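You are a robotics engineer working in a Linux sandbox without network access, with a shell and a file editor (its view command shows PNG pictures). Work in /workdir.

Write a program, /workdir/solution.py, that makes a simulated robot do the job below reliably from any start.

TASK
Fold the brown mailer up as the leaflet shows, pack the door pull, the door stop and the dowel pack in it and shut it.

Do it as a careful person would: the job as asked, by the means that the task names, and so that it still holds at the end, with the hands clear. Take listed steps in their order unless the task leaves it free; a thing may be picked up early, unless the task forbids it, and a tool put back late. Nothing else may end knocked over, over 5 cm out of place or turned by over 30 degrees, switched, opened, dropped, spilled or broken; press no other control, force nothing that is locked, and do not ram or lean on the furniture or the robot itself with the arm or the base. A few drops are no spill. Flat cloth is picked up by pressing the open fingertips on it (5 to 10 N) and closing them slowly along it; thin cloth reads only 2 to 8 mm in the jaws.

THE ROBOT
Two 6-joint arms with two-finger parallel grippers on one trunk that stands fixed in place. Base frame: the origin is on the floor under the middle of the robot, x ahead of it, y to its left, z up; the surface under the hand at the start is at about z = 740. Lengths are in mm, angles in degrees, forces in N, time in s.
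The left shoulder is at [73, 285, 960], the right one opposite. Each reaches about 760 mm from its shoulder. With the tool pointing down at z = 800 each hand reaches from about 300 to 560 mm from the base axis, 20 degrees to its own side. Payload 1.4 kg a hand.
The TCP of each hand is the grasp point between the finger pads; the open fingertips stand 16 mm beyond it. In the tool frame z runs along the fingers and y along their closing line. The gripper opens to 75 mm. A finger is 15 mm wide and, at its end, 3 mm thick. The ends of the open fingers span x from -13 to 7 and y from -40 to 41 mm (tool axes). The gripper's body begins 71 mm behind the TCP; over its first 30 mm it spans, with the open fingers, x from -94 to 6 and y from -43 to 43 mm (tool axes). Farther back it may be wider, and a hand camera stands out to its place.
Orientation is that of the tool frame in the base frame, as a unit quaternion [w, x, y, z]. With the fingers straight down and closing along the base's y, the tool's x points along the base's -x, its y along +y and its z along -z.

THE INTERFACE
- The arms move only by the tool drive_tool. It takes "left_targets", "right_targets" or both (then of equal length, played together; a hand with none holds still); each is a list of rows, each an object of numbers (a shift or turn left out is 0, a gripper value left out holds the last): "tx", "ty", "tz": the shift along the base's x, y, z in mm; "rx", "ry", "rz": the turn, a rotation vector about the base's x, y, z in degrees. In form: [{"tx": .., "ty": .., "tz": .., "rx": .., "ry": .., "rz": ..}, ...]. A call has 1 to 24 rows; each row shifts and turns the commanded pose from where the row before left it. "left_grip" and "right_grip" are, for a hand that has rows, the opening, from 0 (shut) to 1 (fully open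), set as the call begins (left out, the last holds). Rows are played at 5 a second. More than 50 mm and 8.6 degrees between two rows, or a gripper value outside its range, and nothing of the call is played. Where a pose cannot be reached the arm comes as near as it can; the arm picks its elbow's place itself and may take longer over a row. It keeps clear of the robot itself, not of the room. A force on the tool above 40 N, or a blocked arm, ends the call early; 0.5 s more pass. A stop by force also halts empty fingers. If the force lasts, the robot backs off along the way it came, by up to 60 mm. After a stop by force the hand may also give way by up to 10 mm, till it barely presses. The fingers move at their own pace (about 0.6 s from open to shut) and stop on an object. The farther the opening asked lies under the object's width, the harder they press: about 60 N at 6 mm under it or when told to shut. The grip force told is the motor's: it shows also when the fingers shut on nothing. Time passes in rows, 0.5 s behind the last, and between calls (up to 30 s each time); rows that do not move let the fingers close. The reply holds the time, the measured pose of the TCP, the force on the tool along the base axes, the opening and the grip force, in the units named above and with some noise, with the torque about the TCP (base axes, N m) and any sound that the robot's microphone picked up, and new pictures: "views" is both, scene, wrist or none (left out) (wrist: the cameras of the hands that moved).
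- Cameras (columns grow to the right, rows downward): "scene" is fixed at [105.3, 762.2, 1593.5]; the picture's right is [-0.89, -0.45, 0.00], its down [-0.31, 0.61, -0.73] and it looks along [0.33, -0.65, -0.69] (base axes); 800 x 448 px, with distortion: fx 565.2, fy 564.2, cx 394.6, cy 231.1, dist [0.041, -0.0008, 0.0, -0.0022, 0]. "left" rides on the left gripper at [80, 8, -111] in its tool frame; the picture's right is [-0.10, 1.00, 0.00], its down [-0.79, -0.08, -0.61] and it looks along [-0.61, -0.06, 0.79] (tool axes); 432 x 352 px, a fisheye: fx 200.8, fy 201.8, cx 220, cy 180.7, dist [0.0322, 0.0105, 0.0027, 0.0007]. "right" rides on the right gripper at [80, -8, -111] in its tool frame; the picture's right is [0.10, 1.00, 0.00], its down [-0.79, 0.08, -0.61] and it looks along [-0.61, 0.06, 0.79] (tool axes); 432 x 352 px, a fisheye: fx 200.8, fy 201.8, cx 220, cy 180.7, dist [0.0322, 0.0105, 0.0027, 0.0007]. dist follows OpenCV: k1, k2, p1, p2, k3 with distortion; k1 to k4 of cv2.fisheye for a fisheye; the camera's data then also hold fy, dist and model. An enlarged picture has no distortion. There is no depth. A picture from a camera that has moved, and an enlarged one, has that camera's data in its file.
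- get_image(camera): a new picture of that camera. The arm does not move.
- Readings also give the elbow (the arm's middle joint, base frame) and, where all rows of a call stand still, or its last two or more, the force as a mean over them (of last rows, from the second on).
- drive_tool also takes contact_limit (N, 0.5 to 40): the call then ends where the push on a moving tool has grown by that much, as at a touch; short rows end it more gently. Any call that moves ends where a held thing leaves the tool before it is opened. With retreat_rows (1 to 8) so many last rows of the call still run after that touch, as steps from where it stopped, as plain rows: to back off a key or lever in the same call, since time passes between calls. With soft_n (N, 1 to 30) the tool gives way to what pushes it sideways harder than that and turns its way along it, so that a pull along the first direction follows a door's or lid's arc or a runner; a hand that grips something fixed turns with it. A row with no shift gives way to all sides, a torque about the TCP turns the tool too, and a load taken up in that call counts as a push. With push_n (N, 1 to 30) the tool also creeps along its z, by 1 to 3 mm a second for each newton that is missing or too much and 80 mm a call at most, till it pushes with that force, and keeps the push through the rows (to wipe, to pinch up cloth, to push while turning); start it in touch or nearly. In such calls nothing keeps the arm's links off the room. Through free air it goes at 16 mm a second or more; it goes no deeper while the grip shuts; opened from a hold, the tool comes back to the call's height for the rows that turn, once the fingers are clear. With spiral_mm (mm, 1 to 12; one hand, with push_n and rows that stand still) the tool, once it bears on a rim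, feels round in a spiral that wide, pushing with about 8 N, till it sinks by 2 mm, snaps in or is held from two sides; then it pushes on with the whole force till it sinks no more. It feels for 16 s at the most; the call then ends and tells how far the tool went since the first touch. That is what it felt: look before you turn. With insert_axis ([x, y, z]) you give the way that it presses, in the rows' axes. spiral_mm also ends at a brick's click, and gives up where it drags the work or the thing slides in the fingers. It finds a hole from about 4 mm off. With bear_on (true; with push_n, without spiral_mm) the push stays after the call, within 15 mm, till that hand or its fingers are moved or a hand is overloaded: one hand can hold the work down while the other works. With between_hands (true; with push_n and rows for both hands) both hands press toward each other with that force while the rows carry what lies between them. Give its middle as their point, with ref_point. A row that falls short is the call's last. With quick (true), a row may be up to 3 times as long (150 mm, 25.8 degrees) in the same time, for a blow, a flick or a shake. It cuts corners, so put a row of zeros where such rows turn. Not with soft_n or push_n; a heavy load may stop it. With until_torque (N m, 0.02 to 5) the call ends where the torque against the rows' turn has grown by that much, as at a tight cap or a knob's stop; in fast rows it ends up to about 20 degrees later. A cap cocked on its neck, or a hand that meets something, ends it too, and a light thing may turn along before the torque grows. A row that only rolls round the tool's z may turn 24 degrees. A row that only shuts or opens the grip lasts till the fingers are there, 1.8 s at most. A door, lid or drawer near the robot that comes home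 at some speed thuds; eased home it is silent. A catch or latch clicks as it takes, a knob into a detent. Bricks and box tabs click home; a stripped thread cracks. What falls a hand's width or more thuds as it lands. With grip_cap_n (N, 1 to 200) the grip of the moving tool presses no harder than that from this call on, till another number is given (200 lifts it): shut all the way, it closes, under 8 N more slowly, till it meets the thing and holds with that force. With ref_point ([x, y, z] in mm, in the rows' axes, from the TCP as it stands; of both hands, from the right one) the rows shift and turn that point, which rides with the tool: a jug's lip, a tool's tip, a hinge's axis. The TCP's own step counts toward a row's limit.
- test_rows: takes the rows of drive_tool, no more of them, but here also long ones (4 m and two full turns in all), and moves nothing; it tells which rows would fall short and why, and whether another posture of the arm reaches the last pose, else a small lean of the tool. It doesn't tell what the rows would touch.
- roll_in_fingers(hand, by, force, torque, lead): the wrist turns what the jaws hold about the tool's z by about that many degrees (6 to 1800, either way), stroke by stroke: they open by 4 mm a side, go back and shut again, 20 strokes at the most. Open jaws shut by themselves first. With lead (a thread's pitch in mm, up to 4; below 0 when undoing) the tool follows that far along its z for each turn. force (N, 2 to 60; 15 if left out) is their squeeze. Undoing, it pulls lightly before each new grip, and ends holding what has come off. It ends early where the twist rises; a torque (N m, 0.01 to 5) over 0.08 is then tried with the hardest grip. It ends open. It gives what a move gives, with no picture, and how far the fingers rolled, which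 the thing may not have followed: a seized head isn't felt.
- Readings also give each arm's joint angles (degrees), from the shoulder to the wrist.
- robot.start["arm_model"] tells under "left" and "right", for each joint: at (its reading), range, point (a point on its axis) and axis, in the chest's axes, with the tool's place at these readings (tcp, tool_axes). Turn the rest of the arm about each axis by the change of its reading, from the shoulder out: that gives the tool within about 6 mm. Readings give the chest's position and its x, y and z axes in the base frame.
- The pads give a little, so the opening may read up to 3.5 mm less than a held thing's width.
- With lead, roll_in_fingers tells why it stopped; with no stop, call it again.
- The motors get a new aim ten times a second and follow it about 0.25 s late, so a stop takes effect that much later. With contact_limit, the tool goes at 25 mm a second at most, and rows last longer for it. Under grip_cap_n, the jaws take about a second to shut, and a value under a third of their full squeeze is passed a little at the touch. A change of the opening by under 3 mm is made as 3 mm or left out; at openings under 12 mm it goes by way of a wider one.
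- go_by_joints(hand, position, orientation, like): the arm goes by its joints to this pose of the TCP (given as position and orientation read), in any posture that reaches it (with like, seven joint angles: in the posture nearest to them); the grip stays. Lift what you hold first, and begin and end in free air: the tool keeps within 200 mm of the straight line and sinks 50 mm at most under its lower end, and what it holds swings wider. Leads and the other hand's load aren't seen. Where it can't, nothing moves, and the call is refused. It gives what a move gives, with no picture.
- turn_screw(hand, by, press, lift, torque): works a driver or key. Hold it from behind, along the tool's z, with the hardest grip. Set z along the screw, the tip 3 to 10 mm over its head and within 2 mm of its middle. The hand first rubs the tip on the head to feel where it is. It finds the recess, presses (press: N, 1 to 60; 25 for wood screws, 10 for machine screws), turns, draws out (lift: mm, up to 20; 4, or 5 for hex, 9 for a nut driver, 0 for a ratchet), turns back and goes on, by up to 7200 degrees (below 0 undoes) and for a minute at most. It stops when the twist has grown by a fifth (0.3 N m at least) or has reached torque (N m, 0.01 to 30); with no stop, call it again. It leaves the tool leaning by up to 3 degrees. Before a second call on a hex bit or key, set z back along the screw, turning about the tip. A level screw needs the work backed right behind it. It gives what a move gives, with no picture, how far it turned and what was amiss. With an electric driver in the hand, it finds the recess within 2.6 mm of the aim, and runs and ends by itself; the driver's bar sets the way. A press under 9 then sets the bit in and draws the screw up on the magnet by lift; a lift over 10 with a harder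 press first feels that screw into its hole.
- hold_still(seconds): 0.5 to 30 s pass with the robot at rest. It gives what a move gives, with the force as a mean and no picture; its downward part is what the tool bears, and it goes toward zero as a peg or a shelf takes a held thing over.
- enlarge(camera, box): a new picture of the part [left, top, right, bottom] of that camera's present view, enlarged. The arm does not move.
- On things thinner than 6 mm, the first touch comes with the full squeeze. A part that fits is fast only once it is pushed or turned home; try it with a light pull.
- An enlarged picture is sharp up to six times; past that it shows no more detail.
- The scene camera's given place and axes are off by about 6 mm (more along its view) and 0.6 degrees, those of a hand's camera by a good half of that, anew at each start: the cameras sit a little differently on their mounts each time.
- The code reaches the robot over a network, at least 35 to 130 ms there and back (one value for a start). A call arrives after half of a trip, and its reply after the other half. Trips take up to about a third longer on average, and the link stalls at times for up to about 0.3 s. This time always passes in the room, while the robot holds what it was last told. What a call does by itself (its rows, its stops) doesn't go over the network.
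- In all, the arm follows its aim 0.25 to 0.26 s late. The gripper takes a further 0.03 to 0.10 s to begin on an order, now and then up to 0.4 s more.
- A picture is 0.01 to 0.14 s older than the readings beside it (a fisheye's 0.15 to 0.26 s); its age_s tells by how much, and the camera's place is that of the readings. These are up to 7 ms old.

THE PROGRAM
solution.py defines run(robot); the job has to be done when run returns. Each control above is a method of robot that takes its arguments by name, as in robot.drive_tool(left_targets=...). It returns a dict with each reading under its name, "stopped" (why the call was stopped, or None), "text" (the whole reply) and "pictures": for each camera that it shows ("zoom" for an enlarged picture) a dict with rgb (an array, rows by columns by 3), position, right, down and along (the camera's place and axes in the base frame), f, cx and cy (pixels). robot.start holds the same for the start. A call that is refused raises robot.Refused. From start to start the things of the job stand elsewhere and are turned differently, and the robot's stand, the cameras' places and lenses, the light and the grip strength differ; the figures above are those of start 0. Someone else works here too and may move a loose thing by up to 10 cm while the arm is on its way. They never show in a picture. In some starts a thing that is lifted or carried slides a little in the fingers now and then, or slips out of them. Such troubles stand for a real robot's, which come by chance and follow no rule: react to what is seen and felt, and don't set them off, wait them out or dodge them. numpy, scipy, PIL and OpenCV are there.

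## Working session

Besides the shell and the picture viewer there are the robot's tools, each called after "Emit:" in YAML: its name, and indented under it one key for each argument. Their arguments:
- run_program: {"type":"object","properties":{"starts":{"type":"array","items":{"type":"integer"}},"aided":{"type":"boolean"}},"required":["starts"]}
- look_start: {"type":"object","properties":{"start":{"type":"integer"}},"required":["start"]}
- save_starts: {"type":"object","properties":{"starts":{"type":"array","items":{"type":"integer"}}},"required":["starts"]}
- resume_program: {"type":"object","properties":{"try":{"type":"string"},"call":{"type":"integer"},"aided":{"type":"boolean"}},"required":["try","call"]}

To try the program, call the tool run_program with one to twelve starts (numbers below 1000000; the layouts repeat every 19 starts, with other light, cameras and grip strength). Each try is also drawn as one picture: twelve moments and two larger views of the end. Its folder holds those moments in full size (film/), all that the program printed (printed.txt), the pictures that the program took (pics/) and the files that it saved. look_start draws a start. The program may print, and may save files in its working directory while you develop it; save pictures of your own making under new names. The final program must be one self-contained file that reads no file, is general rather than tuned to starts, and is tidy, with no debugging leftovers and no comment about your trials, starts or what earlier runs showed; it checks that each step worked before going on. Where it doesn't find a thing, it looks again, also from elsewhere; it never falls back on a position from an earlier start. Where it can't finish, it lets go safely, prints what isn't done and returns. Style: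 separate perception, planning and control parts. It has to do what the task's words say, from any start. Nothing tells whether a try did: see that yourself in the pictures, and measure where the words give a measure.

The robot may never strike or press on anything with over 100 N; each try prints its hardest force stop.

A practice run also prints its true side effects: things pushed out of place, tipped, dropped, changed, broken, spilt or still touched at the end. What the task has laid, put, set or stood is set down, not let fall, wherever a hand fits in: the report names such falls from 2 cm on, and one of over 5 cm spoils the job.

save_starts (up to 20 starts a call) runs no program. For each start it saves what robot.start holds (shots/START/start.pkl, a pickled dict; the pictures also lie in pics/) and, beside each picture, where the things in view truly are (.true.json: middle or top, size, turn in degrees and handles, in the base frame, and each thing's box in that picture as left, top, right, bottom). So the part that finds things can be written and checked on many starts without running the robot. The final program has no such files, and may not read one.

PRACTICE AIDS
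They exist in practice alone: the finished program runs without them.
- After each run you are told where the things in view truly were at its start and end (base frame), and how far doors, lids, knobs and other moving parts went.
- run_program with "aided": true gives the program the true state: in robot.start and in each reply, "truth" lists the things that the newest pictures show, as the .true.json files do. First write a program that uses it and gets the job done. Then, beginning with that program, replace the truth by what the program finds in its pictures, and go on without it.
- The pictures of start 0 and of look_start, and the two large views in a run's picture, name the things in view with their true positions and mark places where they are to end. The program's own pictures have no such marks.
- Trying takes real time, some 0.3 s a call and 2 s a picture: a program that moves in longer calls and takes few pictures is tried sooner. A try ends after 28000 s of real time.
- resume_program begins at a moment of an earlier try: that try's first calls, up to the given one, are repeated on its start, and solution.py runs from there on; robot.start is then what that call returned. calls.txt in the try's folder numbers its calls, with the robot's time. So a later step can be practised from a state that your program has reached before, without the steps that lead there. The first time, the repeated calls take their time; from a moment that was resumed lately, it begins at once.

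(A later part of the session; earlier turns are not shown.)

```bash
cd /workdir && cat f/perception.py
```

```text
from models import *


class View:
    """A picture with the camera that took it; table is the table's colour as this camera sees it."""

    def __init__(self, picture, place, rot, hidden, table):
        self.picture, self.place, self.rot, self.hidden, self.table = picture, place, rot, hidden, table

    def posed(self, place, rot):
        view = copy.copy(self)
        view.place, view.rot = place, rot
        return view

    def moved(self, change):
        """The same picture as seen by a camera shifted and turned a little."""
        return self.posed(self.place + change[:3], from_rotvec(change[3:]) @ self.rot)

    def project(self, points):
        """Pixels of points in the room; those that the fisheye cannot see land far outside the picture."""
        lens = self.picture
        x, y, z = np.moveaxis((points - self.place) @ self.rot, -1, 0)
        r = np.hypot(x, y) + 1e-9
        angle = np.arctan2(r, z)
        gain = angle * np.polyval([*lens['dist'][::-1], 1], angle ** 2) / r
        pixels = np.stack([lens['cx'] + lens['f'] * x * gain, lens['cy'] + lens['fy'] * y * gain], -1)
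        return np.where(angle[..., None] < 1.4, pixels, -1000.0)

    def shows(self, pixels):
        """Which pixels lie in the picture and are not covered by the robot."""
        return map_coordinates((~self.hidden).view(np.uint8), [pixels[..., 1], pixels[..., 0]], order=0) > 0

    def sample(self, image, pixels):
        return map_coordinates(image, [pixels[..., 1], pixels[..., 0]], order=1)

    def across(self, points, along, outward):
        """Pixels of points on edges, and the normals of those edges in the picture."""
        pixels = self.project(points)
        tangent = self.project(points + along) - pixels
        normal = tangent[:, ::-1] * [1, -1] / (np.linalg.norm(tangent, axis=1)[:, None] + 1e-9)
        return pixels, normal * np.sign(((self.project(points + outward) - pixels) * normal).sum(1))[:, None]

    @cached_property
    def logs(self):
        return np.log(gaussian_filter(self.picture['rgb'].astype(np.float32), (0.8, 0.8, 0)) + 12)

    @cached_property
    def yellowness(self):
        """High on card and pale wood, about zero on the table, the floor and the robot, in light and in shade."""
        return (self.logs - self.table) @ np.float32([-0.3, 1.3, -1])

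    @cached_property
    def redness(self):
        """About zero on the table, above that on red wood, below it on everything grey, yellow or green."""
        return (self.logs - self.table) @ np.float32([1, -1.45, 0.45])

    @cached_property
    def brightness(self):
        return np.ascontiguousarray(self.logs[..., 1])


def gripper_solids(gap):
    """Point sets in the tool frame whose hulls hold the fingers and the gripper's body."""
    profile = [(0, -6, 2.5), (20, -20, 6), (40, -38, 13), (55, -58, 18), (68, -90, 22), (74, -94, 24)]
    solids = [[(x, s * y, FINGERTIP - h) for h, back, thick in (lower, upper)
               for x in np.linspace(back, 6.5, 5) for y in (gap / 2, gap / 2 + thick)]
              for s in (1, -1) for lower, upper in zip(profile, profile[1:])]
    wide = max(48, gap / 2 + 24)
    for half, ends in ((wide, (-57, -74)), (45, (-60, -100))):
        solids.append([(x, y, z) for x in (-94, -40, 6.5) for y in np.linspace(-half, half, 7) for z in ends])
    solids.append([(-44 + 32 * cos(a), 32 * sin(a), z) for a in range(0, 360, 30) for z in (-100, -150, -200)])
    return [np.array(solid, float) for solid in solids]


class HandCamera:
    """The camera on one hand, with what has been learnt about its mount and its colours."""

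    def __init__(self, arm, start):
        self.arm = arm
        place, rot = self.stated(start['pictures'][arm.name])
        tcp, tool = arm.stated.pose(arm.reading)
        self.nominal = (place - tcp) @ tool, tool.T @ rot
        self.mount = np.zeros(6)
        self.table = np.zeros(3, np.float32)

    @staticmethod
    def stated(picture):
        return np.array(picture['position'], float), np.column_stack([picture[k] for k in ('right', 'down', 'along')])

    def pose(self, tcp, rot, mount):
        return tcp + rot @ (self.nominal[0] + mount[:3]), rot @ from_rotvec(mount[3:]) @ self.nominal[1]

    def view(self, picture, other):
        """The picture with the camera's true place; the joint readings follow from the place that it states."""
        arm = self.arm
        place, rot = self.stated(picture)
        rot = rot @ self.nominal[1].T
        arm.reading = arm.stated.solve(place - rot @ self.nominal[0], rot, arm.reading, steps=6)[0]
        tcp, rot = arm.chain.pose(arm.q)
        view = View(picture, *self.pose(tcp, rot, self.mount), None, self.table)
        hidden = np.zeros(picture['rgb'].shape[:2], np.uint8)
        for solid in gripper_solids(arm.gap):
            pixels = view.project(tcp + solid @ rot.T)
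            cv2.fillConvexPoly(hidden, cv2.convexHull(pixels[pixels[:, 0] > -999].astype(np.int32)), 1)
        centres, radii = other.spheres(other.q)
        sizes = picture['f'] * radii / np.linalg.norm(centres - view.place, axis=1)
        for pixel, size in zip(view.project(centres).astype(int).tolist(), sizes):
            cv2.circle(hidden, pixel, int(1.15 * size), 1, -1)
        rows, columns = np.indices(hidden.shape)
        hidden[np.hypot(columns - picture['cx'], rows - picture['cy']) > 1.12 * picture['f']] = 1
        view.hidden = cv2.dilate(hidden, np.ones((11, 11), np.uint8)) > 0
        return view

    def learn_table(self, views, blank):
        """Take the table's colour from just outside the rim of the flat blank."""
        ring, colours = blank.point((RIM_POINT + 25 * RIM_OUT)[BLANK_RIM]), []
        for view in views:
            pixels = view.project(ring[panel_at(blank.local(ring)) < 0])
            columns, rows = pixels[view.shows(pixels)].astype(int).T
            colours.append(view.logs[rows, columns] - view.logs[rows, columns, 1:2])
        self.table = np.median(np.vstack(colours), 0)


def table_grid(x_range, y_range, step, height=TABLE):
    x, y = np.meshgrid(np.arange(*x_range, step), np.arange(*y_range, step), indexing='ij')
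    return np.stack([x, y, np.full(x.shape, height)], -1).astype(float)


def pitch(grid):
    return grid[1, 0, 0] - grid[0, 0, 0]


def peaks(curves):
    """Place, to a fraction of a step, and height of the top of each row."""
    rows, top = np.arange(len(curves)), curves[:, 1:-1].argmax(1) + 1
    a, b, c = curves[rows, top - 1], curves[rows, top], curves[rows, top + 1]
    return top + np.clip(0.5 * (a - c) / np.minimum(a - 2 * b + c, -1e-6), -1, 1), b


def robust_step(misfit, spread, offset=0.0, weight=1.0, least=0.4):
    """One Gauss-Newton step that gives little weight to outliers.

    Spread is how far each unknown may stray from its first guess, offset how far it has already."""
    residual = misfit(np.zeros(len(spread)))
    jac = np.stack([(misfit(0.01 * e) - residual) / 0.01 for e in np.eye(len(spread))], 1)
    scale = max(least, 1.5 * np.median(np.abs(residual)))
    weight = weight / (1 + (residual / scale) ** 2) ** 2 / scale ** 2
    normal = jac.T @ (weight[:, None] * jac) + np.diag(1 / spread ** 2)
    return -np.linalg.solve(normal, jac.T @ (weight * residual) + offset / spread ** 2), residual


def search_blank(view, near=None):
    """Rough pose of the flat blank: the best match of its outline to the card colour on the table."""
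    step, half = 8, 46
    grid = table_grid((200 - half * step, 620 + half * step), (-350 - half * step, 350 + half * step), step)
    pixels = view.project(grid)
    seen, colour = view.shows(pixels), view.sample(view.yellowness, pixels)
    low, high = np.percentile(colour[seen], [40, 96])
    card = (np.clip(2 * (colour - (low + high) / 2) / (high - low + 1e-3), -0.7, 0.7) * seen).astype(np.float32)
    best = None
    for yaw in range(-180, 180, 5) if near is None else near.yaw + np.arange(-16, 17, 4):
        shape = np.zeros((2 * half + 1, 2 * half + 1), np.uint8)
        for panel in PANELS.values():
            corners = panel['outline'] @ turn(UP, yaw)[:2, :2].T / step + half
            cv2.fillPoly(shape, [np.round(corners[:, ::-1]).astype(np.int32)], 1)
        template = 1.5 * shape - 0.5 * cv2.dilate(shape, np.ones((9, 9), np.uint8))
        score = cv2.matchTemplate(card, template.astype(np.float32), cv2.TM_CCORR)
        if near is not None:
            score[np.linalg.norm(grid[half:-half, half:-half] - near.origin, axis=-1) > 130] = -1e9
        i, j = np.unravel_index(score.argmax(), score.shape)
        if best is None or score[i, j] > best[0]:
            best = score[i, j], Mailer(*grid[i + half, j + half, :2], yaw)
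    return best[1]


def register(view, blank):
    """Correct a view's camera pose by the rim of the flat blank; also gives how many rim points fit."""
    image = gaussian_filter(view.picture['rgb'].astype(np.float32) @ np.float32([0.3, 0.9, -0.6]), 0.7)
    points, outward = blank.point(RIM_POINT[BLANK_RIM] + CARD * UP), RIM_OUT[BLANK_RIM] @ blank.rot.T
    for reach in (22, 14, 8, 5, 3, 3):
        pixels, normal = view.across(points, np.cross(UP, outward), outward)
        offsets = np.arange(-reach - 1.5, reach + 1.6, 0.5)
        line = pixels[:, None] + offsets[:, None] * normal[:, None]
        profile, seen = view.sample(image, line), view.shows(line)
        found, strength = peaks((profile[:, :-2] - profile[:, 2:]) * seen[:, :-2] * seen[:, 2:])
        good = (strength > 4) & view.shows(pixels)
        if good.sum() < 40:
            return view, 0
        target = pixels + (offsets[1] + 0.5 * found)[:, None] * normal

        def misfit(change):
            return ((view.moved(change).project(points[good]) - target[good]) * normal[good]).sum(1)

        for _ in range(4):
            change, residual = robust_step(misfit, np.array([20, 20, 20, 6, 6, 6.0]))
            view = view.moved(change)
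    return view, int((np.abs(residual) < 0.8).sum())


def sight_blank(view, blank):
    """The view with its camera placed where it must be if the flat blank lies at this pose."""
    rough = search_blank(view, blank)
    return register(view.posed(blank.point(rough.local(view.place)), blank.rot @ rough.rot.T @ view.rot), blank)


def fit_arms(sightings, blank):
    """Fit the joint offsets and camera mounts to views registered on the blank; gives the blank's pose and the misfit.

    A sighting is (hand camera, joint readings, registered view)."""
    cameras = list(dict.fromkeys(camera for camera, _, _ in sightings))
    prior = np.r_[0.01, 0.01, 0.01, np.tile(np.r_[[0.25] * 6, [1.4] * 3, [0.25] * 3, [1.4] * 3], len(cameras))]

    def unpack(x):
        return Mailer(blank.x + x[0], blank.y + x[1], blank.yaw + x[2]), dict(zip(cameras, x[3:].reshape(-1, 15)))

    def misfit(x):
        moved, unknowns = unpack(x)
        chains = {camera: camera.arm.stated.corrected(unknowns[camera]) for camera in cameras}
        errors = []
        for camera, q, view in sightings:
            place, rot = camera.pose(*chains[camera].pose(q), unknowns[camera][9:])
            errors += [moved.local(place) - blank.local(view.place),
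                       4 * to_rotvec(moved.rot.T @ rot @ view.rot.T @ blank.rot)]
        return np.r_[np.concatenate(errors), prior * x]

    rough = least_squares(misfit, np.zeros(len(prior)), max_nfev=5)
    fit = least_squares(misfit, rough.x, loss='soft_l1', f_scale=2.5, max_nfev=8)
    moved, unknowns = unpack(fit.x)
    for camera in cameras:
        camera.arm.chain, camera.mount = camera.arm.stated.corrected(unknowns[camera]), unknowns[camera][9:]
    return moved, np.sqrt(np.mean(fit.fun[:6 * len(sightings)] ** 2))


class Edges:
    """The edges of a mailer that a view should show: against the background, or against a panel lit otherwise."""

    def __init__(self, box, view):
        rots = box.stacked[0][RIM_PANEL]
        points, outward = box.carried(RIM_PANEL, RIM_POINT), np.einsum('nij,nj->ni', rots, RIM_OUT)
        face, rays = rots[:, :, 2], points - view.place
        distance, along = np.linalg.norm(rays, axis=1), np.cross(face, outward)
        side = np.cross(along, rays) / distance[:, None]
        keep = np.linalg.norm(side, axis=1) > 0.25
        side *= (np.sign((side * outward).sum(1)) / (np.linalg.norm(side, axis=1) + 1e-9))[:, None]
        pixels, normal = view.across(points, along, side)
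        keep &= view.shows(pixels)
        before = box.cast(view.place, points[keep] - 1.5 * side[keep])[0]
        behind, neighbour = box.cast(view.place, points[keep] + 4 * side[keep])
        alike = (box.stacked[0][neighbour, :, 2] * face[keep]).sum(1) > cos(28)
        free = np.isinf(behind)
        plain = (before > distance[keep] - 9) & (behind > distance[keep] - 14) & (free | ~alike)
        chosen = np.flatnonzero(keep)[plain]
        thick = np.sign((side * face).sum(1))[chosen] * CARD / 2
        self.view, self.free, self.panel, self.normal = view, free[plain], RIM_PANEL[chosen], normal[chosen]
        self.points = RIM_POINT[chosen] + np.outer(thick, UP)

    def pixels(self, box):
        return self.view.project(box.carried(self.panel, self.points))

    def response(self, box, offsets, half):
        """How much like its edge the picture looks at these offsets from each point, in steps of twice half."""
        view = self.view
        line = self.pixels(box)[:, None] + offsets[:, None] * self.normal[:, None]
        inner, outer = line - half * self.normal[:, None], line + half * self.normal[:, None]
        colour = view.sample(view.yellowness, inner) - view.sample(view.yellowness, outer)
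        shade = np.abs(view.sample(view.brightness, inner) - view.sample(view.brightness, outer))
        against = np.maximum(colour, 0) / 0.08 * (1 + np.minimum(shade, 0.3))
        return np.where(self.free[:, None], against, shade / 0.2) * view.shows(inner) * view.shows(outer)

    def search(self, box, reach):
        """The offset in pixels to the nearest clear edge from each point, and how clear that edge is."""
        offsets = np.arange(-reach, reach + 0.1, 0.5)
        response = np.sqrt(self.response(box, offsets, 1.25))
        found, strength = peaks(response * np.exp(-0.5 * (offsets / (1.3 * reach)) ** 2))
        return offsets[0] + 0.5 * found, np.clip(2.5 * strength - 1.25, 0, 1)

    def found(self, box):
        """The part of the outline that is where it should be."""
        there = self.response(box, np.array([-1.0, 0, 1]), 1.5).max(1) > 0.6
        return there[self.free].sum() / max(self.free.sum(), 25)

    def support(self, box, half=2.0):
        """Edges that are there, less those that are missing."""
        response = np.minimum(self.response(box, np.array([-half / 2, half / 2]), half).max(1), 1)
        return np.where(self.free, 1.7 * response - 0.7, 0.8 * response - 0.2).sum()


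def support(box, views, half=2.0):
    return sum(Edges(box, view).support(box, half) for view in views)


def varied(box, names, change):
    """The mailer shifted, turned and with folds changed; a name may join several folds with '+'."""
    folds = dict(box.folds)
    for joined, angle in zip(names, change[3:]):
        for name in joined.split('+'):
            folds[name] += angle
    return Mailer(box.x + change[0], box.y + change[1], box.yaw + change[2], folds)


class MailerFit:
    """A mailer fitted to some views; doubts tell how far each fold may be from the guess, shift how far its place."""
    CAMERA_SPREAD = [0.35, 0.35, 0.5, 0.12, 0.12, 0.06]

    def __init__(self, guess, views, doubts, shift=12):
        self.guess, self.taken, self.names = guess, views, list(doubts)
        self.spread = np.r_[shift / 4, shift / 4, shift / 12, np.array([*doubts.values()]) / 4,
                            self.CAMERA_SPREAD * len(views)]
        self.change = np.zeros(len(self.spread))
        self.refine(16, 10, 6)
        for i, doubt in enumerate(doubts.values()):
            if doubt >= 10:
                self.scan(3 + i, doubt)
        self.refine(6, 4, 3)
        self.box, self.views = self.state(self.change)
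        self.quality = [Edges(self.box, view).found(self.box) for view in self.views]

    def state(self, change):
        cameras = change[3 + len(self.names):].reshape(-1, 6)
        return varied(self.guess, self.names, change), [view.moved(c) for view, c in zip(self.taken, cameras)]

    def scan(self, index, doubt):
        """Try one fold over its whole range."""
        def worth(angle):
            self.change[index] = angle
            box, views = self.state(self.change)
            sunk = max(0, TABLE - 4 - min(face[:, 2].min() for face in box.faces()))
            return support(box, views, 2.5) - 3 * abs(angle) / doubt - sunk / 2
        self.change[index] = max([self.change[index], *np.arange(-doubt, doubt + 0.1, 2.5)], key=worth)

    def refine(self, *reaches):
        """Draw the mailer's edges onto those in the views, sought so many pixels away."""
        for reach in reaches:
            box, views = self.state(self.change)
            edges = [Edges(box, view) for view in views]
            found = [e.search(box, reach) for e in edges]
            targets = [e.pixels(box) + f[0][:, None] * e.normal for e, f in zip(edges, found)]
            weight = np.concatenate([f[1] * np.where(e.free, 1, 0.35) for e, f in zip(edges, found)])
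            if weight.sum() < 12:
                return

            def misfit(step):
                moved, cameras = self.state(self.change + step)
                return np.concatenate([((view.project(moved.carried(e.panel, e.points)) - target) * e.normal).sum(1)
                                       for view, e, target in zip(cameras, edges, targets)])

            for _ in range(2):
                self.change += robust_step(misfit, self.spread, self.change, weight, least=0.4 + reach / 4)[0]


def search_mailer(guess, view, reach=130):
    """Rough pose of a mailer that has been moved: where its shape covers most card and its surroundings least."""
    chance = np.random.default_rng(0)
    body = guess.local(chance.permutation(guess.cloud())[:200])
    ring = guess.local(chance.permutation(guess.carried(RIM_PANEL, RIM_POINT + 18 * RIM_OUT))[:500])
    shifts = table_grid((-reach, reach + 1), (-reach, reach + 1), 10, 0).reshape(-1, 1, 3)
    card = np.clip((view.yellowness - 0.07) / 0.04, -1, 1) * ~view.hidden
    best = None
    for spin in range(-32, 33, 4):
        box = guess.at(guess.x, guess.y, guess.yaw + spin)
        around = box.point(ring)[np.isinf(box.cast(view.place, box.point(ring))[0])]
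        covered, surrounded = (view.sample(card, view.project(points + shifts)).mean(1)
                               for points in (box.point(body), around))
        score = covered - surrounded
        if best is None or score.max() > best[0]:
            best = score.max(), box.at(*(box.origin + shifts[score.argmax(), 0])[:2], box.yaw)
    return best[1]


class TableMap:
    """The extent of the table, and the tall things that stand on it."""
    STEP = 5

    def __init__(self, views, blank):
        self.grid = table_grid((60, 1100), (-850, 850), self.STEP)
        votes, count = np.zeros((2, *self.grid.shape[:2]))
        middle = np.linalg.norm(self.grid - blank.origin, axis=-1) < 600
        for view in views:
            pixels = view.project(self.grid)
            seen = view.shows(pixels)
            bare = (np.abs(view.sample(view.redness, pixels)) < 0.055) & (view.sample(view.yellowness, pixels) < 0.11)
            light = view.sample(view.brightness, pixels)
            bare &= seen & (light > np.median(light[bare & seen & middle]) - 0.5)
            votes, count = votes + bare, count + seen
        bare = cv2.medianBlur((votes > 0.45 * count).view(np.uint8), 3)
        card = cv2.dilate((panel_at(blank.local(self.grid)) >= 0).view(np.uint8), np.ones((5, 5), np.uint8)) > 0
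        parts = label(cv2.morphologyEx(bare * ~card, cv2.MORPH_OPEN, np.ones((7, 7), np.uint8)))[0]
        beside = np.unique(parts[distance_transform_edt(~card) < 4])
        cells = self.grid[np.isin(parts, beside[beside > 0])]
        self.frame = min((Placed(0, 0, yaw) for yaw in np.arange(-9, 9, 0.5)), key=lambda f: self.area(f, cells))
        self.low, self.high = np.percentile(self.frame.local(cells)[:, :2], [0.3, 99.7], axis=0)
        other = (bare == 0) & ~card & (self.inset(self.grid) > 30)
        other = cv2.morphologyEx(other.view(np.uint8), cv2.MORPH_CLOSE, np.ones((3, 3), np.uint8))
        parts = label(cv2.morphologyEx(other, cv2.MORPH_OPEN, np.ones((3, 3), np.uint8)))[0]
        large = np.flatnonzero(np.bincount(parts.ravel())[1:] * self.STEP ** 2 > 25000) + 1
        self.tall = binary_fill_holes(np.isin(parts, large))
        self.clear, self.bare = (distance_transform_edt(free) * self.STEP for free in (~self.tall, parts == 0))

    @staticmethod
    def area(frame, cells):
        return np.diff(np.percentile(frame.local(cells)[:, :2], [0.3, 99.7], axis=0), axis=0).prod()

    def inset(self, points):
        """How far points lie within the table's edges."""
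        local = self.frame.local(points)[..., :2]
        return np.minimum(local - self.low, self.high - local).min(-1)

    def read(self, chart, points):
        cells = (points - self.grid[0, 0])[..., :2] / self.STEP
        return map_coordinates(chart, np.moveaxis(cells, -1, 0), order=1, mode='nearest')

    def clearance(self, points):
        """How far points lie from the foot of anything tall."""
        return self.read(self.clear, points)

    def elbow_room(self, points):
        """How far points lie from anything that lay on the table, other than the mailer."""
        return self.read(self.bare, points)

    def cloud(self):
        rim = self.tall & (distance_transform_edt(self.tall) < 1.5)
        return (self.grid[rim][::2] + np.arange(0, 281, 14)[:, None, None] * UP).reshape(-1, 3)


def likeness(view, name, grid, seen):
    """Which cells of a level grid differ in colour from the table around them as a ware does."""
    pixels, window, contrast = view.project(grid), 2 * int(60 / pitch(grid)) + 1, []
    for image in (view.redness, view.yellowness):
        values = view.sample(image, pixels)
        levels = np.clip(128.5 + 250 * np.where(seen, values, np.median(values[seen])), 0, 255).astype(np.uint8)
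        contrast.append(values - (cv2.medianBlur(levels, window) - 128.0) / 250)
    ratio = (contrast[0] + 1j * contrast[1]) / complex(*WARES[name]['tint'])
    return (ratio.real > 0.5) & (ratio.real < 2) & (np.abs(ratio.imag) < 0.7 * ratio.real) & seen


def silhouette(thing, eye, grid):
    """Which cells of a level grid the faces of a thing cover, seen from an eye."""
    shape, step = np.zeros(grid.shape[:2], np.uint8), pitch(grid)
    for face in thing.faces():
        face = eye + (face - eye) * ((eye[2] - grid[0, 0, 2]) / np.maximum(eye[2] - face[:, 2], 20))[:, None]
        cv2.fillPoly(shape, [np.round(16 * (face - grid[0, 0])[:, 1::-1] / step).astype(np.int32)], 1, shift=4)
    return shape > 0


def moments(points):
    """Middle of some points, and the heading of their length."""
    return points.mean(0), heading(np.linalg.eigh(np.cov(points[:, :2].T))[1][:, 1])


def match_ware(ware, eye, grid, patch, seen):
    """Shift and turn a ware till its silhouette lies like a patch of a grid; also gives how well they agree."""
    middle, length = moments(grid[patch])
    for _ in range(4):
        shape = silhouette(ware, eye, grid) & seen
        if shape.sum() < 30:
            return 0, ware
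        centre, axis = moments(grid[shape])
        ware = ware.at(*(ware.origin + middle - centre)[:2], ware.yaw + wrap(length - axis, 180), ware.origin[2])
    shape = silhouette(ware, eye, grid) & seen
    return (shape & patch).sum() / (shape | patch).sum(), ware


def patches(view, name, grid, seen):
    """The patches of a level grid that have about the colour and the size of a ware."""
    alike = likeness(view, name, grid, seen).view(np.uint8)
    parts = label(cv2.morphologyEx(alike, cv2.MORPH_CLOSE, np.ones((3, 3), np.uint8)))[0]
    areas = np.bincount(parts.ravel()) * pitch(grid) ** 2
    return [binary_fill_holes(parts == i) & seen for i in range(1, len(areas)) if 600 < areas[i] < 12000]


def sight_ware(view, name, grid, box, table):
    """For each patch in a view that could be a ware on the table, how well it matches and how the ware would lie."""
    off_card = distance_transform_edt(~silhouette(box, view.place, grid)) * pitch(grid)
    seen = view.shows(view.project(grid)) & (off_card > 6) & (table.clearance(grid) > 6) & (table.inset(grid) > -30)
    sightings = []
    for patch in patches(view, name, grid, seen) if seen.any() else []:
        (middle, length), matches = moments(grid[patch]), []
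        for lie, end in product(WARES[name]['lies'], (0, 180)):
            score, ware = match_ware(Ware(name, *middle[:2], length + end, lie), view.place, grid, patch, seen)
            shape = silhouette(ware, view.place, grid)
            visible = min(1, 1.2 * (shape & seen).sum() / max(shape.sum(), 1))
            matches.append((score * visible * (0.96 if lie else 1), ware))
        sightings.append(max(matches, key=lambda match: match[0]))
    return [sighting for sighting in sightings if sighting[0] > 0.62]


def find_wares(views, name, box, table, near=None):
    """The ways in which a ware may lie on the table, first those on which most views agree."""
    if near is None:
        grid = table_grid((120, 830), (-750, 750), 3, TABLE + 8)
    else:
        grid = table_grid((near.x - 190, near.x + 190), (near.y - 190, near.y + 190), 1.25, TABLE + 8)
    sightings = [(score, ware) for view in views for score, ware in sight_ware(view, name, grid, box, table)
                 if table.clearance(ware.cloud()).min() > 12]

    def worth(sighting):
        score, ware = sighting
        return score + sum(s - 0.6 for s, other in sightings if np.linalg.norm(other.origin - ware.origin) < 30)

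    found = []
    for _, ware in sorted(sightings, key=worth, reverse=True):
        if all(np.linalg.norm(other.origin - ware.origin) > 60 for other in found):
            found.append(ware)
    return found
```

```bash
cd /workdir && cat f/control.py f/bench.py
```

```text
from perception import *

NO_FORCE = np.zeros(3)
SHELF = 162, 852
ESCAPES = (0, 0), (60, 0), (130, 0), (210, 0), (290, 0), (20, 70), (90, 90)


class Setback(Exception):
    """A step did not go as planned."""


def require(condition, complaint):
    if not condition:
        raise Setback(complaint)


@lru_cache(None)
def hand_spheres(gap):
    """Centres, in the tool frame, and radii of spheres that cover the gripper and its camera."""
    spheres = [(x, s * (gap / 2 + r / 2), FINGERTIP - h, r) for s in (1, -1)
               for h, back, r in ((4, -4, 4), (12, -10, 4), (22, -17, 5), (36, -30, 8), (52, -48, 11), (64, -70, 12))
               for x in np.linspace(back, 6.5 - r, 1 + int((6.5 - back) / (1.6 * r)))]
    wide = max(41, gap / 2 + 22) - 12
    spheres += [(x, y, -70, 14) for x in np.linspace(-82, -6, 5) for y in np.linspace(-wide, wide, 5)]
    spheres += [(-44, 0, z, 38) for z in (-100, -130, -160)] + [(x, 0, -128, 12) for x in (10, 30, 50)]
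    return np.array(spheres + [(88, 0, -120, 26)])


def shelf_distance(points):
    return np.hypot(np.maximum(points[:, 0] - SHELF[0], 0), np.maximum(points[:, 2] - SHELF[1], 0))


def spacing(spheres, others):
    """Distance of each sphere from the nearest of some others."""
    return (np.linalg.norm(spheres[0][:, None] - others[0], axis=-1) - others[1]).min(1) - spheres[1]


class Arm:
    """Turns wanted fingertip poses and forces into joint aims that allow for soft joints, friction and play."""
    STIFFNESS = np.array([80, 80, 80, 10, 10, 10.0])
    FRICTION = np.array([0.35, 1.25, 0.88, 0.7, 0.82, 0.52])
    PLAY = np.array([0.19, 0.06, 0.05, 0.08, 0.1, 0.0])

    def __init__(self, name, start):
        self.name = name
        self.side = 1 if name == 'left' else -1
        self.stated = self.chain = Chain(start['arm_model'][name])
        self.base = self.stated.points[0] * [1, 1, 0] + TABLE * UP
        self.bias = np.array([0, 0, -0.25, 0, 0, 0])
        self.point = np.array([0, 0, FINGERTIP])
        self.cargo = np.zeros((0, 4))
        self.grip = None
        self.adrift = False
        self.read(start)
        self.restart()

    def read(self, reply):
        rough = np.array(reply[self.name + '_joint angles'])[Chain.JOINTS]
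        self.reading = self.stated.solve(np.array(reply[self.name + '_position']),
                                         from_quat(reply[self.name + '_orientation']), rough, steps=4)[0]
        self.gap = reply[self.name + '_finger_gap']

    def restart(self):
        """Plan on from where the arm stands."""
        self.aim = self.wanted = self.farthest = self.reading
        self.sense, self.trim = np.zeros(6), np.zeros(6)
        self.force = NO_FORCE
        self.queue = []
        self.played()

    def played(self):
        self.last_played = self.wanted, self.farthest, self.sense, self.trim, self.force

    def cancel(self):
        """Forget the rows that have not been played."""
        self.wanted, self.farthest, self.sense, self.trim, self.force = self.last_played
        self.queue, self.grip = [], None

    @property
    def q(self):
        """The joint angles, which trail their motors by the play."""
        return self.reading - self.PLAY * self.last_played[2]

    def pose(self, q=None):
        """Place of the working point, and the tool axes."""
        tcp, rot = self.chain.pose(self.q if q is None else q)
        return tcp + rot @ self.point, rot

    def planned(self):
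        return self.pose(self.wanted)

    def solve(self, place, rot, q):
        return self.chain.solve(place - rot @ self.point, rot, q)

    def posture(self, place, rot):
        """Joint readings for a pose, wherever the arm stands now, and by how much they miss it."""
        azimuth = heading(place - self.base)
        likely, best = -to_rotvec(leaning(azimuth).T @ rot)[2], None
        for roll in sorted((0, -80, 80), key=lambda roll: abs(roll - likely))[:2]:
            found = self.solve(place, rot, np.array([azimuth, 50, 60, 40, 90, roll]))
            best = found if best is None or found[1] < best[1] else best
            if best[1] < 0.1:
                break
        return best

    def margin(self, q):
        """Degrees left to the nearest joint limit."""
        return np.abs(q[:, None] - self.chain.range).min()

    def spheres(self, q, gap=None):
        """Centres and radii of spheres that cover the arm from the elbow on, with what it carries."""
        tcp, rot, points, directions = self.chain.links(q)
        gap = max(self.gap, (self.grip or 0) * JAW) if gap is None else gap
        hand = np.r_[hand_spheres(round(gap)), self.cargo]
        links = np.r_[np.linspace(points[2], points[3], 9), [points[4], points[4] - 42 * directions[4]]]
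        return np.r_[tcp + hand[:, :3] @ rot.T, links], np.r_[hand[:, 3], np.full(len(links), 38)]

    def room(self, q, things, beside=None, beyond=0, gap=None):
        """Least distance of the arm, from so far behind the fingertips on, to things, table, shelf and other arm."""
        points, sizes = self.spheres(q, gap)
        counted = np.linalg.norm(points - self.pose(q)[0], axis=1) >= beyond
        points, sizes = points[counted], sizes[counted]
        room = (np.min([things.query(points)[0], points[:, 2] - TABLE, shelf_distance(points)], 0) - sizes).min()
        return room if beside is None else min(room, spacing((points, sizes), beside).min() - 20)

    def step(self, q, force):
        moved = q - self.farthest
        self.sense = np.where((moved * self.sense <= 0) & (np.abs(moved) > 0.15), np.sign(moved), self.sense)
        self.farthest = np.where(moved * self.sense > 0, q, self.farthest)
        self.wanted, self.force = q, force
        self.send(self.FRICTION * self.sense)

    def torque(self, force, at):
        """What the joints must give for a force at some point."""
        _, _, points, directions = self.chain.links(self.wanted)
        return np.cross(directions, at - points) @ force / 1000

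    def send(self, lead, counter=NO_FORCE, at=NO_FORCE):
        torque = self.torque(self.force, self.planned()[0]) + self.torque(counter, at)
        aim = self.wanted + self.bias + self.trim + lead + self.PLAY * self.sense + np.degrees(torque / self.STIFFNESS)
        self.queue.append(np.clip(aim, self.chain.range[:, 0] + 0.3, self.chain.range[:, 1] - 0.3))

    def brace(self, counter=NO_FORCE, at=NO_FORCE):
        """Queue a row in which the arm stands firm in its friction and answers a force at some point."""
        self.send(0, counter, at)

    def line(self, place=None, rot=None, force=None, speed=120, spin=35, rows=1):
        """Queue a straight move of the working point, ending with this force on what it touches."""
        p0, r0 = self.planned()
        f0 = self.force
        shift = np.zeros(3) if place is None else place - p0
        swing = np.zeros(3) if rot is None else to_rotvec(rot @ r0.T)
        force = f0 if force is None else np.asarray(force, float)
        rows = int(max(rows, np.ceil(5 * max(np.linalg.norm(shift) / speed, np.linalg.norm(swing) / spin) - 0.02)))
        for f in np.arange(1, rows + 1) / rows:
            q, miss = self.solve(p0 + f * shift, from_rotvec(f * swing) @ r0, self.wanted)
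            require(miss < 15, f'the {self.name} arm cannot reach there')
            self.step(q, f0 + f * (force - f0))

    def press(self, force, rows=4):
        """Queue a push from where the arm stands, with enough in hand for the friction of the joints."""
        needed = np.degrees(self.torque(force, self.planned()[0]) / self.STIFFNESS) / self.FRICTION
        self.sense, self.farthest = np.where(np.abs(needed) > 0.7, np.sign(needed), self.sense), self.wanted
        self.line(force=force, rows=rows)

    def row(self, place, rot=None, force=None):
        """Queue a move that takes a single row, to keep in step with the other arm."""
        self.line(place, rot, force, speed=np.inf, spin=np.inf)

    def shift(self, by=NO_FORCE, back=0, **options):
        """Queue a straight move by so much, and so far back along the fingers."""
        place, rot = self.planned()
        self.line(place + by - back * rot[:, 2], **options)

    def route(self, stations):
        """Postures, a row apart, of an eased move by the joints through some postures."""
        stations = np.array([self.wanted, *stations])
        poses = [self.pose(q) for q in stations]
        rows = [0.01 + max(np.abs(qb - qa).max() / 6, np.linalg.norm(b[0] - a[0]) / 32,
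                           np.linalg.norm(to_rotvec(b[1] @ a[1].T)) / 6)
                for qa, qb, a, b in zip(stations, stations[1:], poses, poses[1:])]
        marks, count = np.r_[0, np.cumsum(rows)], 3 + int(sum(rows))
        at = marks[-1] * (1 - cos(180 * np.arange(1, count + 1) / count)) / 2
        return np.stack([np.interp(at, marks, joint) for joint in stations.T], 1)

    def correct(self):
        """Queue a nudge that takes out what is left of the error at the end of a free move."""
        error = self.wanted - self.q
        sense = np.where(np.abs(error) > 0.1, np.sign(error), self.sense)
        nudge = np.where(np.abs(error) > 0.1, error + 0.8 * (self.FRICTION + self.PLAY) * (sense - self.sense), 0)
        self.queue.append(self.aim + nudge)
        self.sense, self.farthest = sense, self.wanted

    def stiffen(self):
        """Lean against whatever load has pushed the arm off its plan."""
        self.trim = np.clip(self.trim + 0.8 * (self.wanted - self.q), -9, 9)

    def relax(self, rows=3):
        """Queue rows in which the arm stops pressing and leaning."""
        force, trim = self.force, self.trim
        for f in np.linspace(1, 0, rows + 1)[1:]:
            self.trim = f * trim
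            self.step(self.wanted, f * force)

    def use(self, finger=None, gap=None):
        """Work with the middle of the fingertips, or with the one fingertip that lies toward a direction."""
        gap = self.gap if gap is None else gap
        across = 0 if finger is None else np.sign(self.planned()[1][:, 1] @ finger) * gap / 2
        self.point = np.array([0, across, FINGERTIP])

    def open(self, gap):
        self.grip = float(np.clip(gap / JAW, 0, 1))

    @property
    def home(self):
        """Where the arm waits: high, on its own side and out of the other's way."""
        return np.array([250, 470 * self.side, 960.0]), leaning(35 * self.side)


class Rig:
    """Plays the queued moves of both arms."""

    def __init__(self, robot):
        self.robot = robot
        self.left, self.right = self.arms = Arm('left', robot.start), Arm('right', robot.start)
        self.clicks = 0

    def other(self, arm):
        return self.left if arm is self.right else self.right

    def call(self, control, **arguments):
        try:
            reply = getattr(self.robot, control)(**arguments)
        except self.robot.Refused as refusal:
            raise Setback(f'the robot refused: {refusal}')
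        if 'left_position' in reply:
            for arm in self.arms:
                arm.read(reply)
        self.clicks += sum(line.count('click') for line in reply['text'].splitlines() if 'heard' in line)
        return reply

    def go(self, still=0, **options):
        """Play what is queued, and then so many rows that stand still."""
        arms = [arm for arm in self.arms if arm.queue or arm.grip is not None]
        if not arms:
            return self.wait(still / 5) if still else None
        rows = {arm: [] for arm in arms}
        for i in range(max(1, *(len(arm.queue) for arm in arms)) + still):
            steps = {}
            for arm in arms:
                p0, r0 = arm.stated.pose(arm.aim)
                arm.aim = arm.queue[i] if i < len(arm.queue) else arm.aim
                p1, r1 = arm.stated.pose(arm.aim)
                steps[arm] = np.r_[p1 - p0, to_rotvec(r1 @ r0.T)]
            parts = 1 + int(max(max(np.linalg.norm(s[:3]) / 49, np.linalg.norm(s[3:]) / 8.5) for s in steps.values()))
            for arm in arms:
                rows[arm] += [dict(zip(('tx', 'ty', 'tz', 'rx', 'ry', 'rz'), (steps[arm] / parts).tolist()))] * parts
        options.update({arm.name + '_grip': arm.grip for arm in arms if arm.grip is not None})
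        for arm in arms:
            arm.queue, arm.grip = [], None
            arm.played()
        try:
            for i in range(0, len(rows[arms[0]]), 24):
                targets = {arm.name + '_targets': rows[arm][i:i + 24] for arm in arms}
                reply = self.call('drive_tool', **targets, **options)
                require(not reply['stopped'] and 'short' not in reply['text'], 'a move was cut short')
        except Setback:
            for arm in arms:
                arm.restart()
                arm.adrift = True
            raise

    def wait(self, seconds):
        self.call('hold_still', seconds=max(0.5, seconds))

    def anchor(self, arm):
        """In free air, tell the robot anew where the arm is to be, since a stop leaves that uncertain."""
        tcp, rot = arm.stated.pose(arm.aim)
        x, y, z, w = Rotation.from_matrix(rot).as_quat().tolist()
        self.call('go_by_joints', hand=arm.name, position=tcp.tolist(), orientation=[w, x, y, z],
                  like=np.insert(arm.aim, 2, 0).tolist())
        arm.adrift = False

    def obstacles(self):
        return np.zeros((1, 3))

    def travel(self, arm, place, rot):
        """Queue a move through free air, by the shortest of some ways that keeps clear of everything."""
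        goal, miss = arm.posture(place, rot)
        require(miss < 15, f'the {arm.name} arm cannot reach there')
        things, other = cKDTree(self.obstacles()), self.other(arm)
        beside, start = other.spheres(other.wanted), arm.planned()[0]
        at_start, at_goal = (arm.room(q, things, beside) for q in (arm.wanted, goal))

        def raised(q, height, back):
            p, r = arm.pose(q)
            return arm.solve(p + height * UP - back * r[:, 2], r, q)[0]

        def ways():
            yield []
            home = arm.posture(*arm.home)[0]
            outs, ins = ([raised(q, *escape) for escape in ESCAPES] for q in (arm.wanted, goal))
            yield from sorted(([a, *via, b] for via in ([], [home], [raised(home, 130, 0)]) for a in outs for b in ins),
                              key=lambda way: np.abs(np.diff([arm.wanted, *way, goal], axis=0)).max(1).sum())

        def lack(q):
            here = arm.pose(q)[0]
            need = min(30, at_start + 0.2 * np.linalg.norm(here - start), at_goal + 0.2 * np.linalg.norm(here - place))
            return (need - arm.room(q, things, beside)) * 20 / max(need, 12)

        least, best = 14, None
        for way in ways():
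            route, worst = arm.route([*way, goal]), 0
            for q in route[np.argsort(np.arange(len(route)) % 4, kind='stable')]:
                worst = max(worst, lack(q))
                if worst >= least:
                    break
            else:
                least, best = worst, route
            if least < 3:
                break
        require(best is not None, f'the {arm.name} arm finds no free way')
        arm.trim = np.zeros(6)
        for q in best:
            arm.step(q, NO_FORCE)

    def settle(self, arm, tolerance=1.5):
        """Play what is queued and bring the arm onto its planned place."""
        self.go(still=2)
        for _ in range(3):
            if np.linalg.norm(arm.pose()[0] - arm.planned()[0]) > tolerance:
                arm.correct()
                self.go(still=2)

    def rest(self, *arms):
        for arm in arms:
            arm.use()
            if np.linalg.norm(arm.planned()[0] - arm.home[0]) > 5:
                self.travel(arm, *arm.home)
                self.go()
from planning import *

REACH = 730
FIRM = 40


class Bench(Rig):
    """The robot with its cameras, and what it knows of the table and the things on it."""

    def __init__(self, robot):
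        super().__init__(robot)
        self.cameras = {arm: HandCamera(arm, robot.start) for arm in self.arms}
        self.box = self.table = None
        self.wares, self.locked = {}, set()
        self.views, self.doubts, self.shift = [], {}, 12
        self.rounds = 0

    def obstacles(self, but=None):
        things = [self.box, self.table, *(ware for name, ware in self.wares.items() if name != but)]
        return np.vstack([np.zeros((1, 3)), *(thing.cloud() for thing in things if thing)])

    def shoot(self, arm):
        picture = self.call('get_image', camera=arm.name)['pictures'][arm.name]
        return self.cameras[arm].view(picture, self.other(arm))

    def shoot_from(self, arm, place, rot):
        arm.use()
        self.travel(arm, place, rot)
        self.go(still=3)
        return self.shoot(arm)

    def views_of(self, arm, target, distance, count=3):
        """Pictures of a target from one place after another."""
        other = self.other(arm)
        arm.use()
        poses = viewpoints(arm, target, distance, cKDTree(self.obstacles()), other.spheres(other.wanted))
        for pose in islice(poses, 0, 2 * count, 2):
            yield self.shoot_from(arm, *pose)

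    def find_blank(self):
        """Rough pose of the flat blank, from where the hands are or else from over the table."""
        def sighting(view):
            blank = search_blank(view)
            return register(view, blank)[1], blank

        fitting, blank = max((sighting(self.shoot(arm)) for arm in self.arms), key=lambda found: found[0])
        self.rest(*self.arms)
        for arm in self.arms:
            for pose in survey_poses(arm)[:2]:
                if fitting < 100:
                    fitting, blank = sighting(self.shoot_from(arm, *pose))
            self.rest(arm)
        require(fitting >= 100, 'the mailer is not to be seen')
        return blank

    def calibrate(self):
        """Learn where the hands and their cameras truly are, with the flat blank as the pattern."""
        blank, sightings = self.find_blank(), []
        self.rounds += 1
        for arm in self.arms:
            camera, lags, views = self.cameras[arm], [], []
            target = (blank.point((0, 50, 0)) + (400, 90 * arm.side, TABLE)) / 2
            for pose in calibration_poses(arm, target, 10, self.rounds):
                view, fitting = sight_blank(self.shoot_from(arm, *pose), blank)
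                lags.append(arm.wanted - arm.q)
                if fitting > 100:
                    views.append(view)
                    sightings.append((camera, arm.q, view))
            require(len(views) >= 6, 'the mailer is not seen well enough')
            arm.bias = arm.bias + 0.7 * np.mean(lags, 0)
            camera.learn_table(views, blank)
            self.rest(arm)
        blank, misfit = fit_arms(sightings, blank)
        require(misfit < 2.5, 'the views of the mailer do not agree')
        self.box = blank

    def survey(self, arms):
        views = []
        for arm in arms:
            views += [self.shoot_from(arm, *pose) for pose in survey_poses(arm)]
            self.rest(arm)
        return views

    def candidates(self, views, name, near=None):
        """Where a ware seems to lie within reach, off the other wares."""
        others = [ware for other, ware in self.wares.items() if other != name]
        return [ware for ware in find_wares(views, name, self.box, self.table, near)
                if np.linalg.norm(ware.origin - self.nearer(ware).base) < REACH
                and all(np.linalg.norm(ware.origin - other.origin) > 20 for other in others)]

    def nearer(self, ware):
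        return self.left if ware.y > 0 else self.right

    def close_look(self, ware):
        """A ware as it is seen from close by, at or near a place, or None."""
        arm = self.nearer(ware)
        self.rest(self.other(arm))
        arm.open(JAW)
        for view in self.views_of(arm, ware.origin, 270, 2):
            for found in self.candidates([view], ware.name, ware):
                return found
        return None

    def locate(self, name):
        """Look for a ware where it last lay, and else all over the table."""
        found = self.wares.get(name) and self.close_look(self.wares[name])
        if not found:
            self.wares.pop(name, None)
            self.rest(*self.arms)
            guesses = self.candidates(self.survey(self.arms), name)
            found = next(filter(None, map(self.close_look, guesses[:3])), None)
        require(found, f'the {name} is not to be found')
        self.wares[name] = found
        return found

    def expect(self, folds=None, doubt=0, shift=12):
        """The mailer has been touched: these folds should now be so, give or take a doubt."""
        if self.views:
            self.views, self.doubts, self.shift = [], {}, 0
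        self.box = self.box.folded(folds or {})
        self.doubts.update(dict.fromkeys(folds or {}, doubt))
        self.shift = max(self.shift, shift)

    def loose(self):
        """The panels that stand off the table and can still swing."""
        return [name for name, face in zip(PANELS, self.box.faces())
                if face[:, 2].max() > TABLE + 25 and name not in self.locked | {'base'}]

    def absorb(self, view):
        """Fit the mailer to a new view, with those taken since it was touched; tells whether it was found."""
        doubts = {**dict.fromkeys(self.loose(), 7), **{name: doubt for name, doubt in self.doubts.items() if doubt}}
        fit = MailerFit(self.box, [*self.views[-2:], view], doubts, self.shift)
        if fit.quality[-1] < 0.6:
            anew = MailerFit(search_mailer(self.box, view), [view], doubts, 20)
            fit = anew if anew.quality[-1] > fit.quality[-1] + 0.1 else fit
        if fit.quality[-1] >= 0.5:
            self.box, self.views = fit.box, fit.taken
        return fit.quality[-1] >= 0.5

    def inspect(self, arm, spot=(0, 0, 30)):
        """Look at the mailer, unless it has been seen since it was touched."""
        require(self.views or any(map(self.absorb, self.views_of(arm, self.box.point(spot), 330))),
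                'the mailer cannot be made out')
        return self.box

    def glance(self, arm):
        """Play what is queued and check, from where the hand then is, that the mailer is still in its place."""
        before = self.box
        self.go(still=3)
        require(self.absorb(self.shoot(arm)) and self.box.apart(before) < 25, 'the mailer is not where it was')
        return self.box

    def press_on(self, arm, place, force):
        """Queue a gentle landing on a place below, and a push on it."""
        arm.line(place + 12 * UP, speed=70)
        arm.line(place, speed=20)
        arm.line(force=-force * UP, rows=4)

    def approach(self, arm, place, rot, gap, distance=55):
        """Queue the way to a spot so far behind a pose, along the fingers."""
        arm.use()
        arm.open(gap)
        self.travel(arm, place - distance * rot[:, 2], rot)

    def nip(self, arms, squeeze):
        """Shut the fingers on card, and make sure that it is between them."""
        for arm in arms:
            arm.open(0)
        self.go(still=5, grip_cap_n=squeeze)
        require(all(0.9 < arm.gap < 6 for arm in arms), 'the fingers missed the card')

    def release(self, arm, gap, back):
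        """Let go of a panel and draw the fingers off it."""
        arm.relax(2)
        self.go()
        arm.open(gap)
        self.go(still=2)
        arm.shift(back=back)

    def lead(self, grips, goal, rows, ease=True):
        """Queue the moves of hands that grip panels, and so take the mailer to another state."""
        start, poses = self.box, {arm: arm.planned() for arm in grips}
        for part in eased(rows) if ease else np.arange(1, rows + 1) / rows:
            state = start.toward(goal, part)
            for arm, panel in grips.items():
                arm.row(*riding(poses[arm], start.frames[panel], state.frames[panel]), NO_FORCE)
        self.box = goal
        self.expect()

    def back_away(self, arm):
        """Let go of any card, and leave by the way that is most free."""
        self.release(arm, arm.gap + 20 if 0.9 < arm.gap < 30 else arm.gap, 0)
        arm.use()
        things, (place, rot) = cKDTree(self.obstacles()), arm.planned()

        def freedom(shift):
            found = [arm.solve(place + part * shift, rot, arm.wanted) for part in (0.3, 0.6, 1)]
            return sum(min(arm.room(q, things), 30) - 3 * miss for q, miss in found)

        if arm.adrift or arm.room(arm.wanted, things) < 20:
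            ways = [up * UP - back * rot[:, 2] for up, back in ((0, 70), (50, 50), (80, 0), (15, 15))]
            arm.shift(max(ways, key=freedom), speed=70)
        self.go()
        if arm.adrift:
            self.anchor(arm)
```

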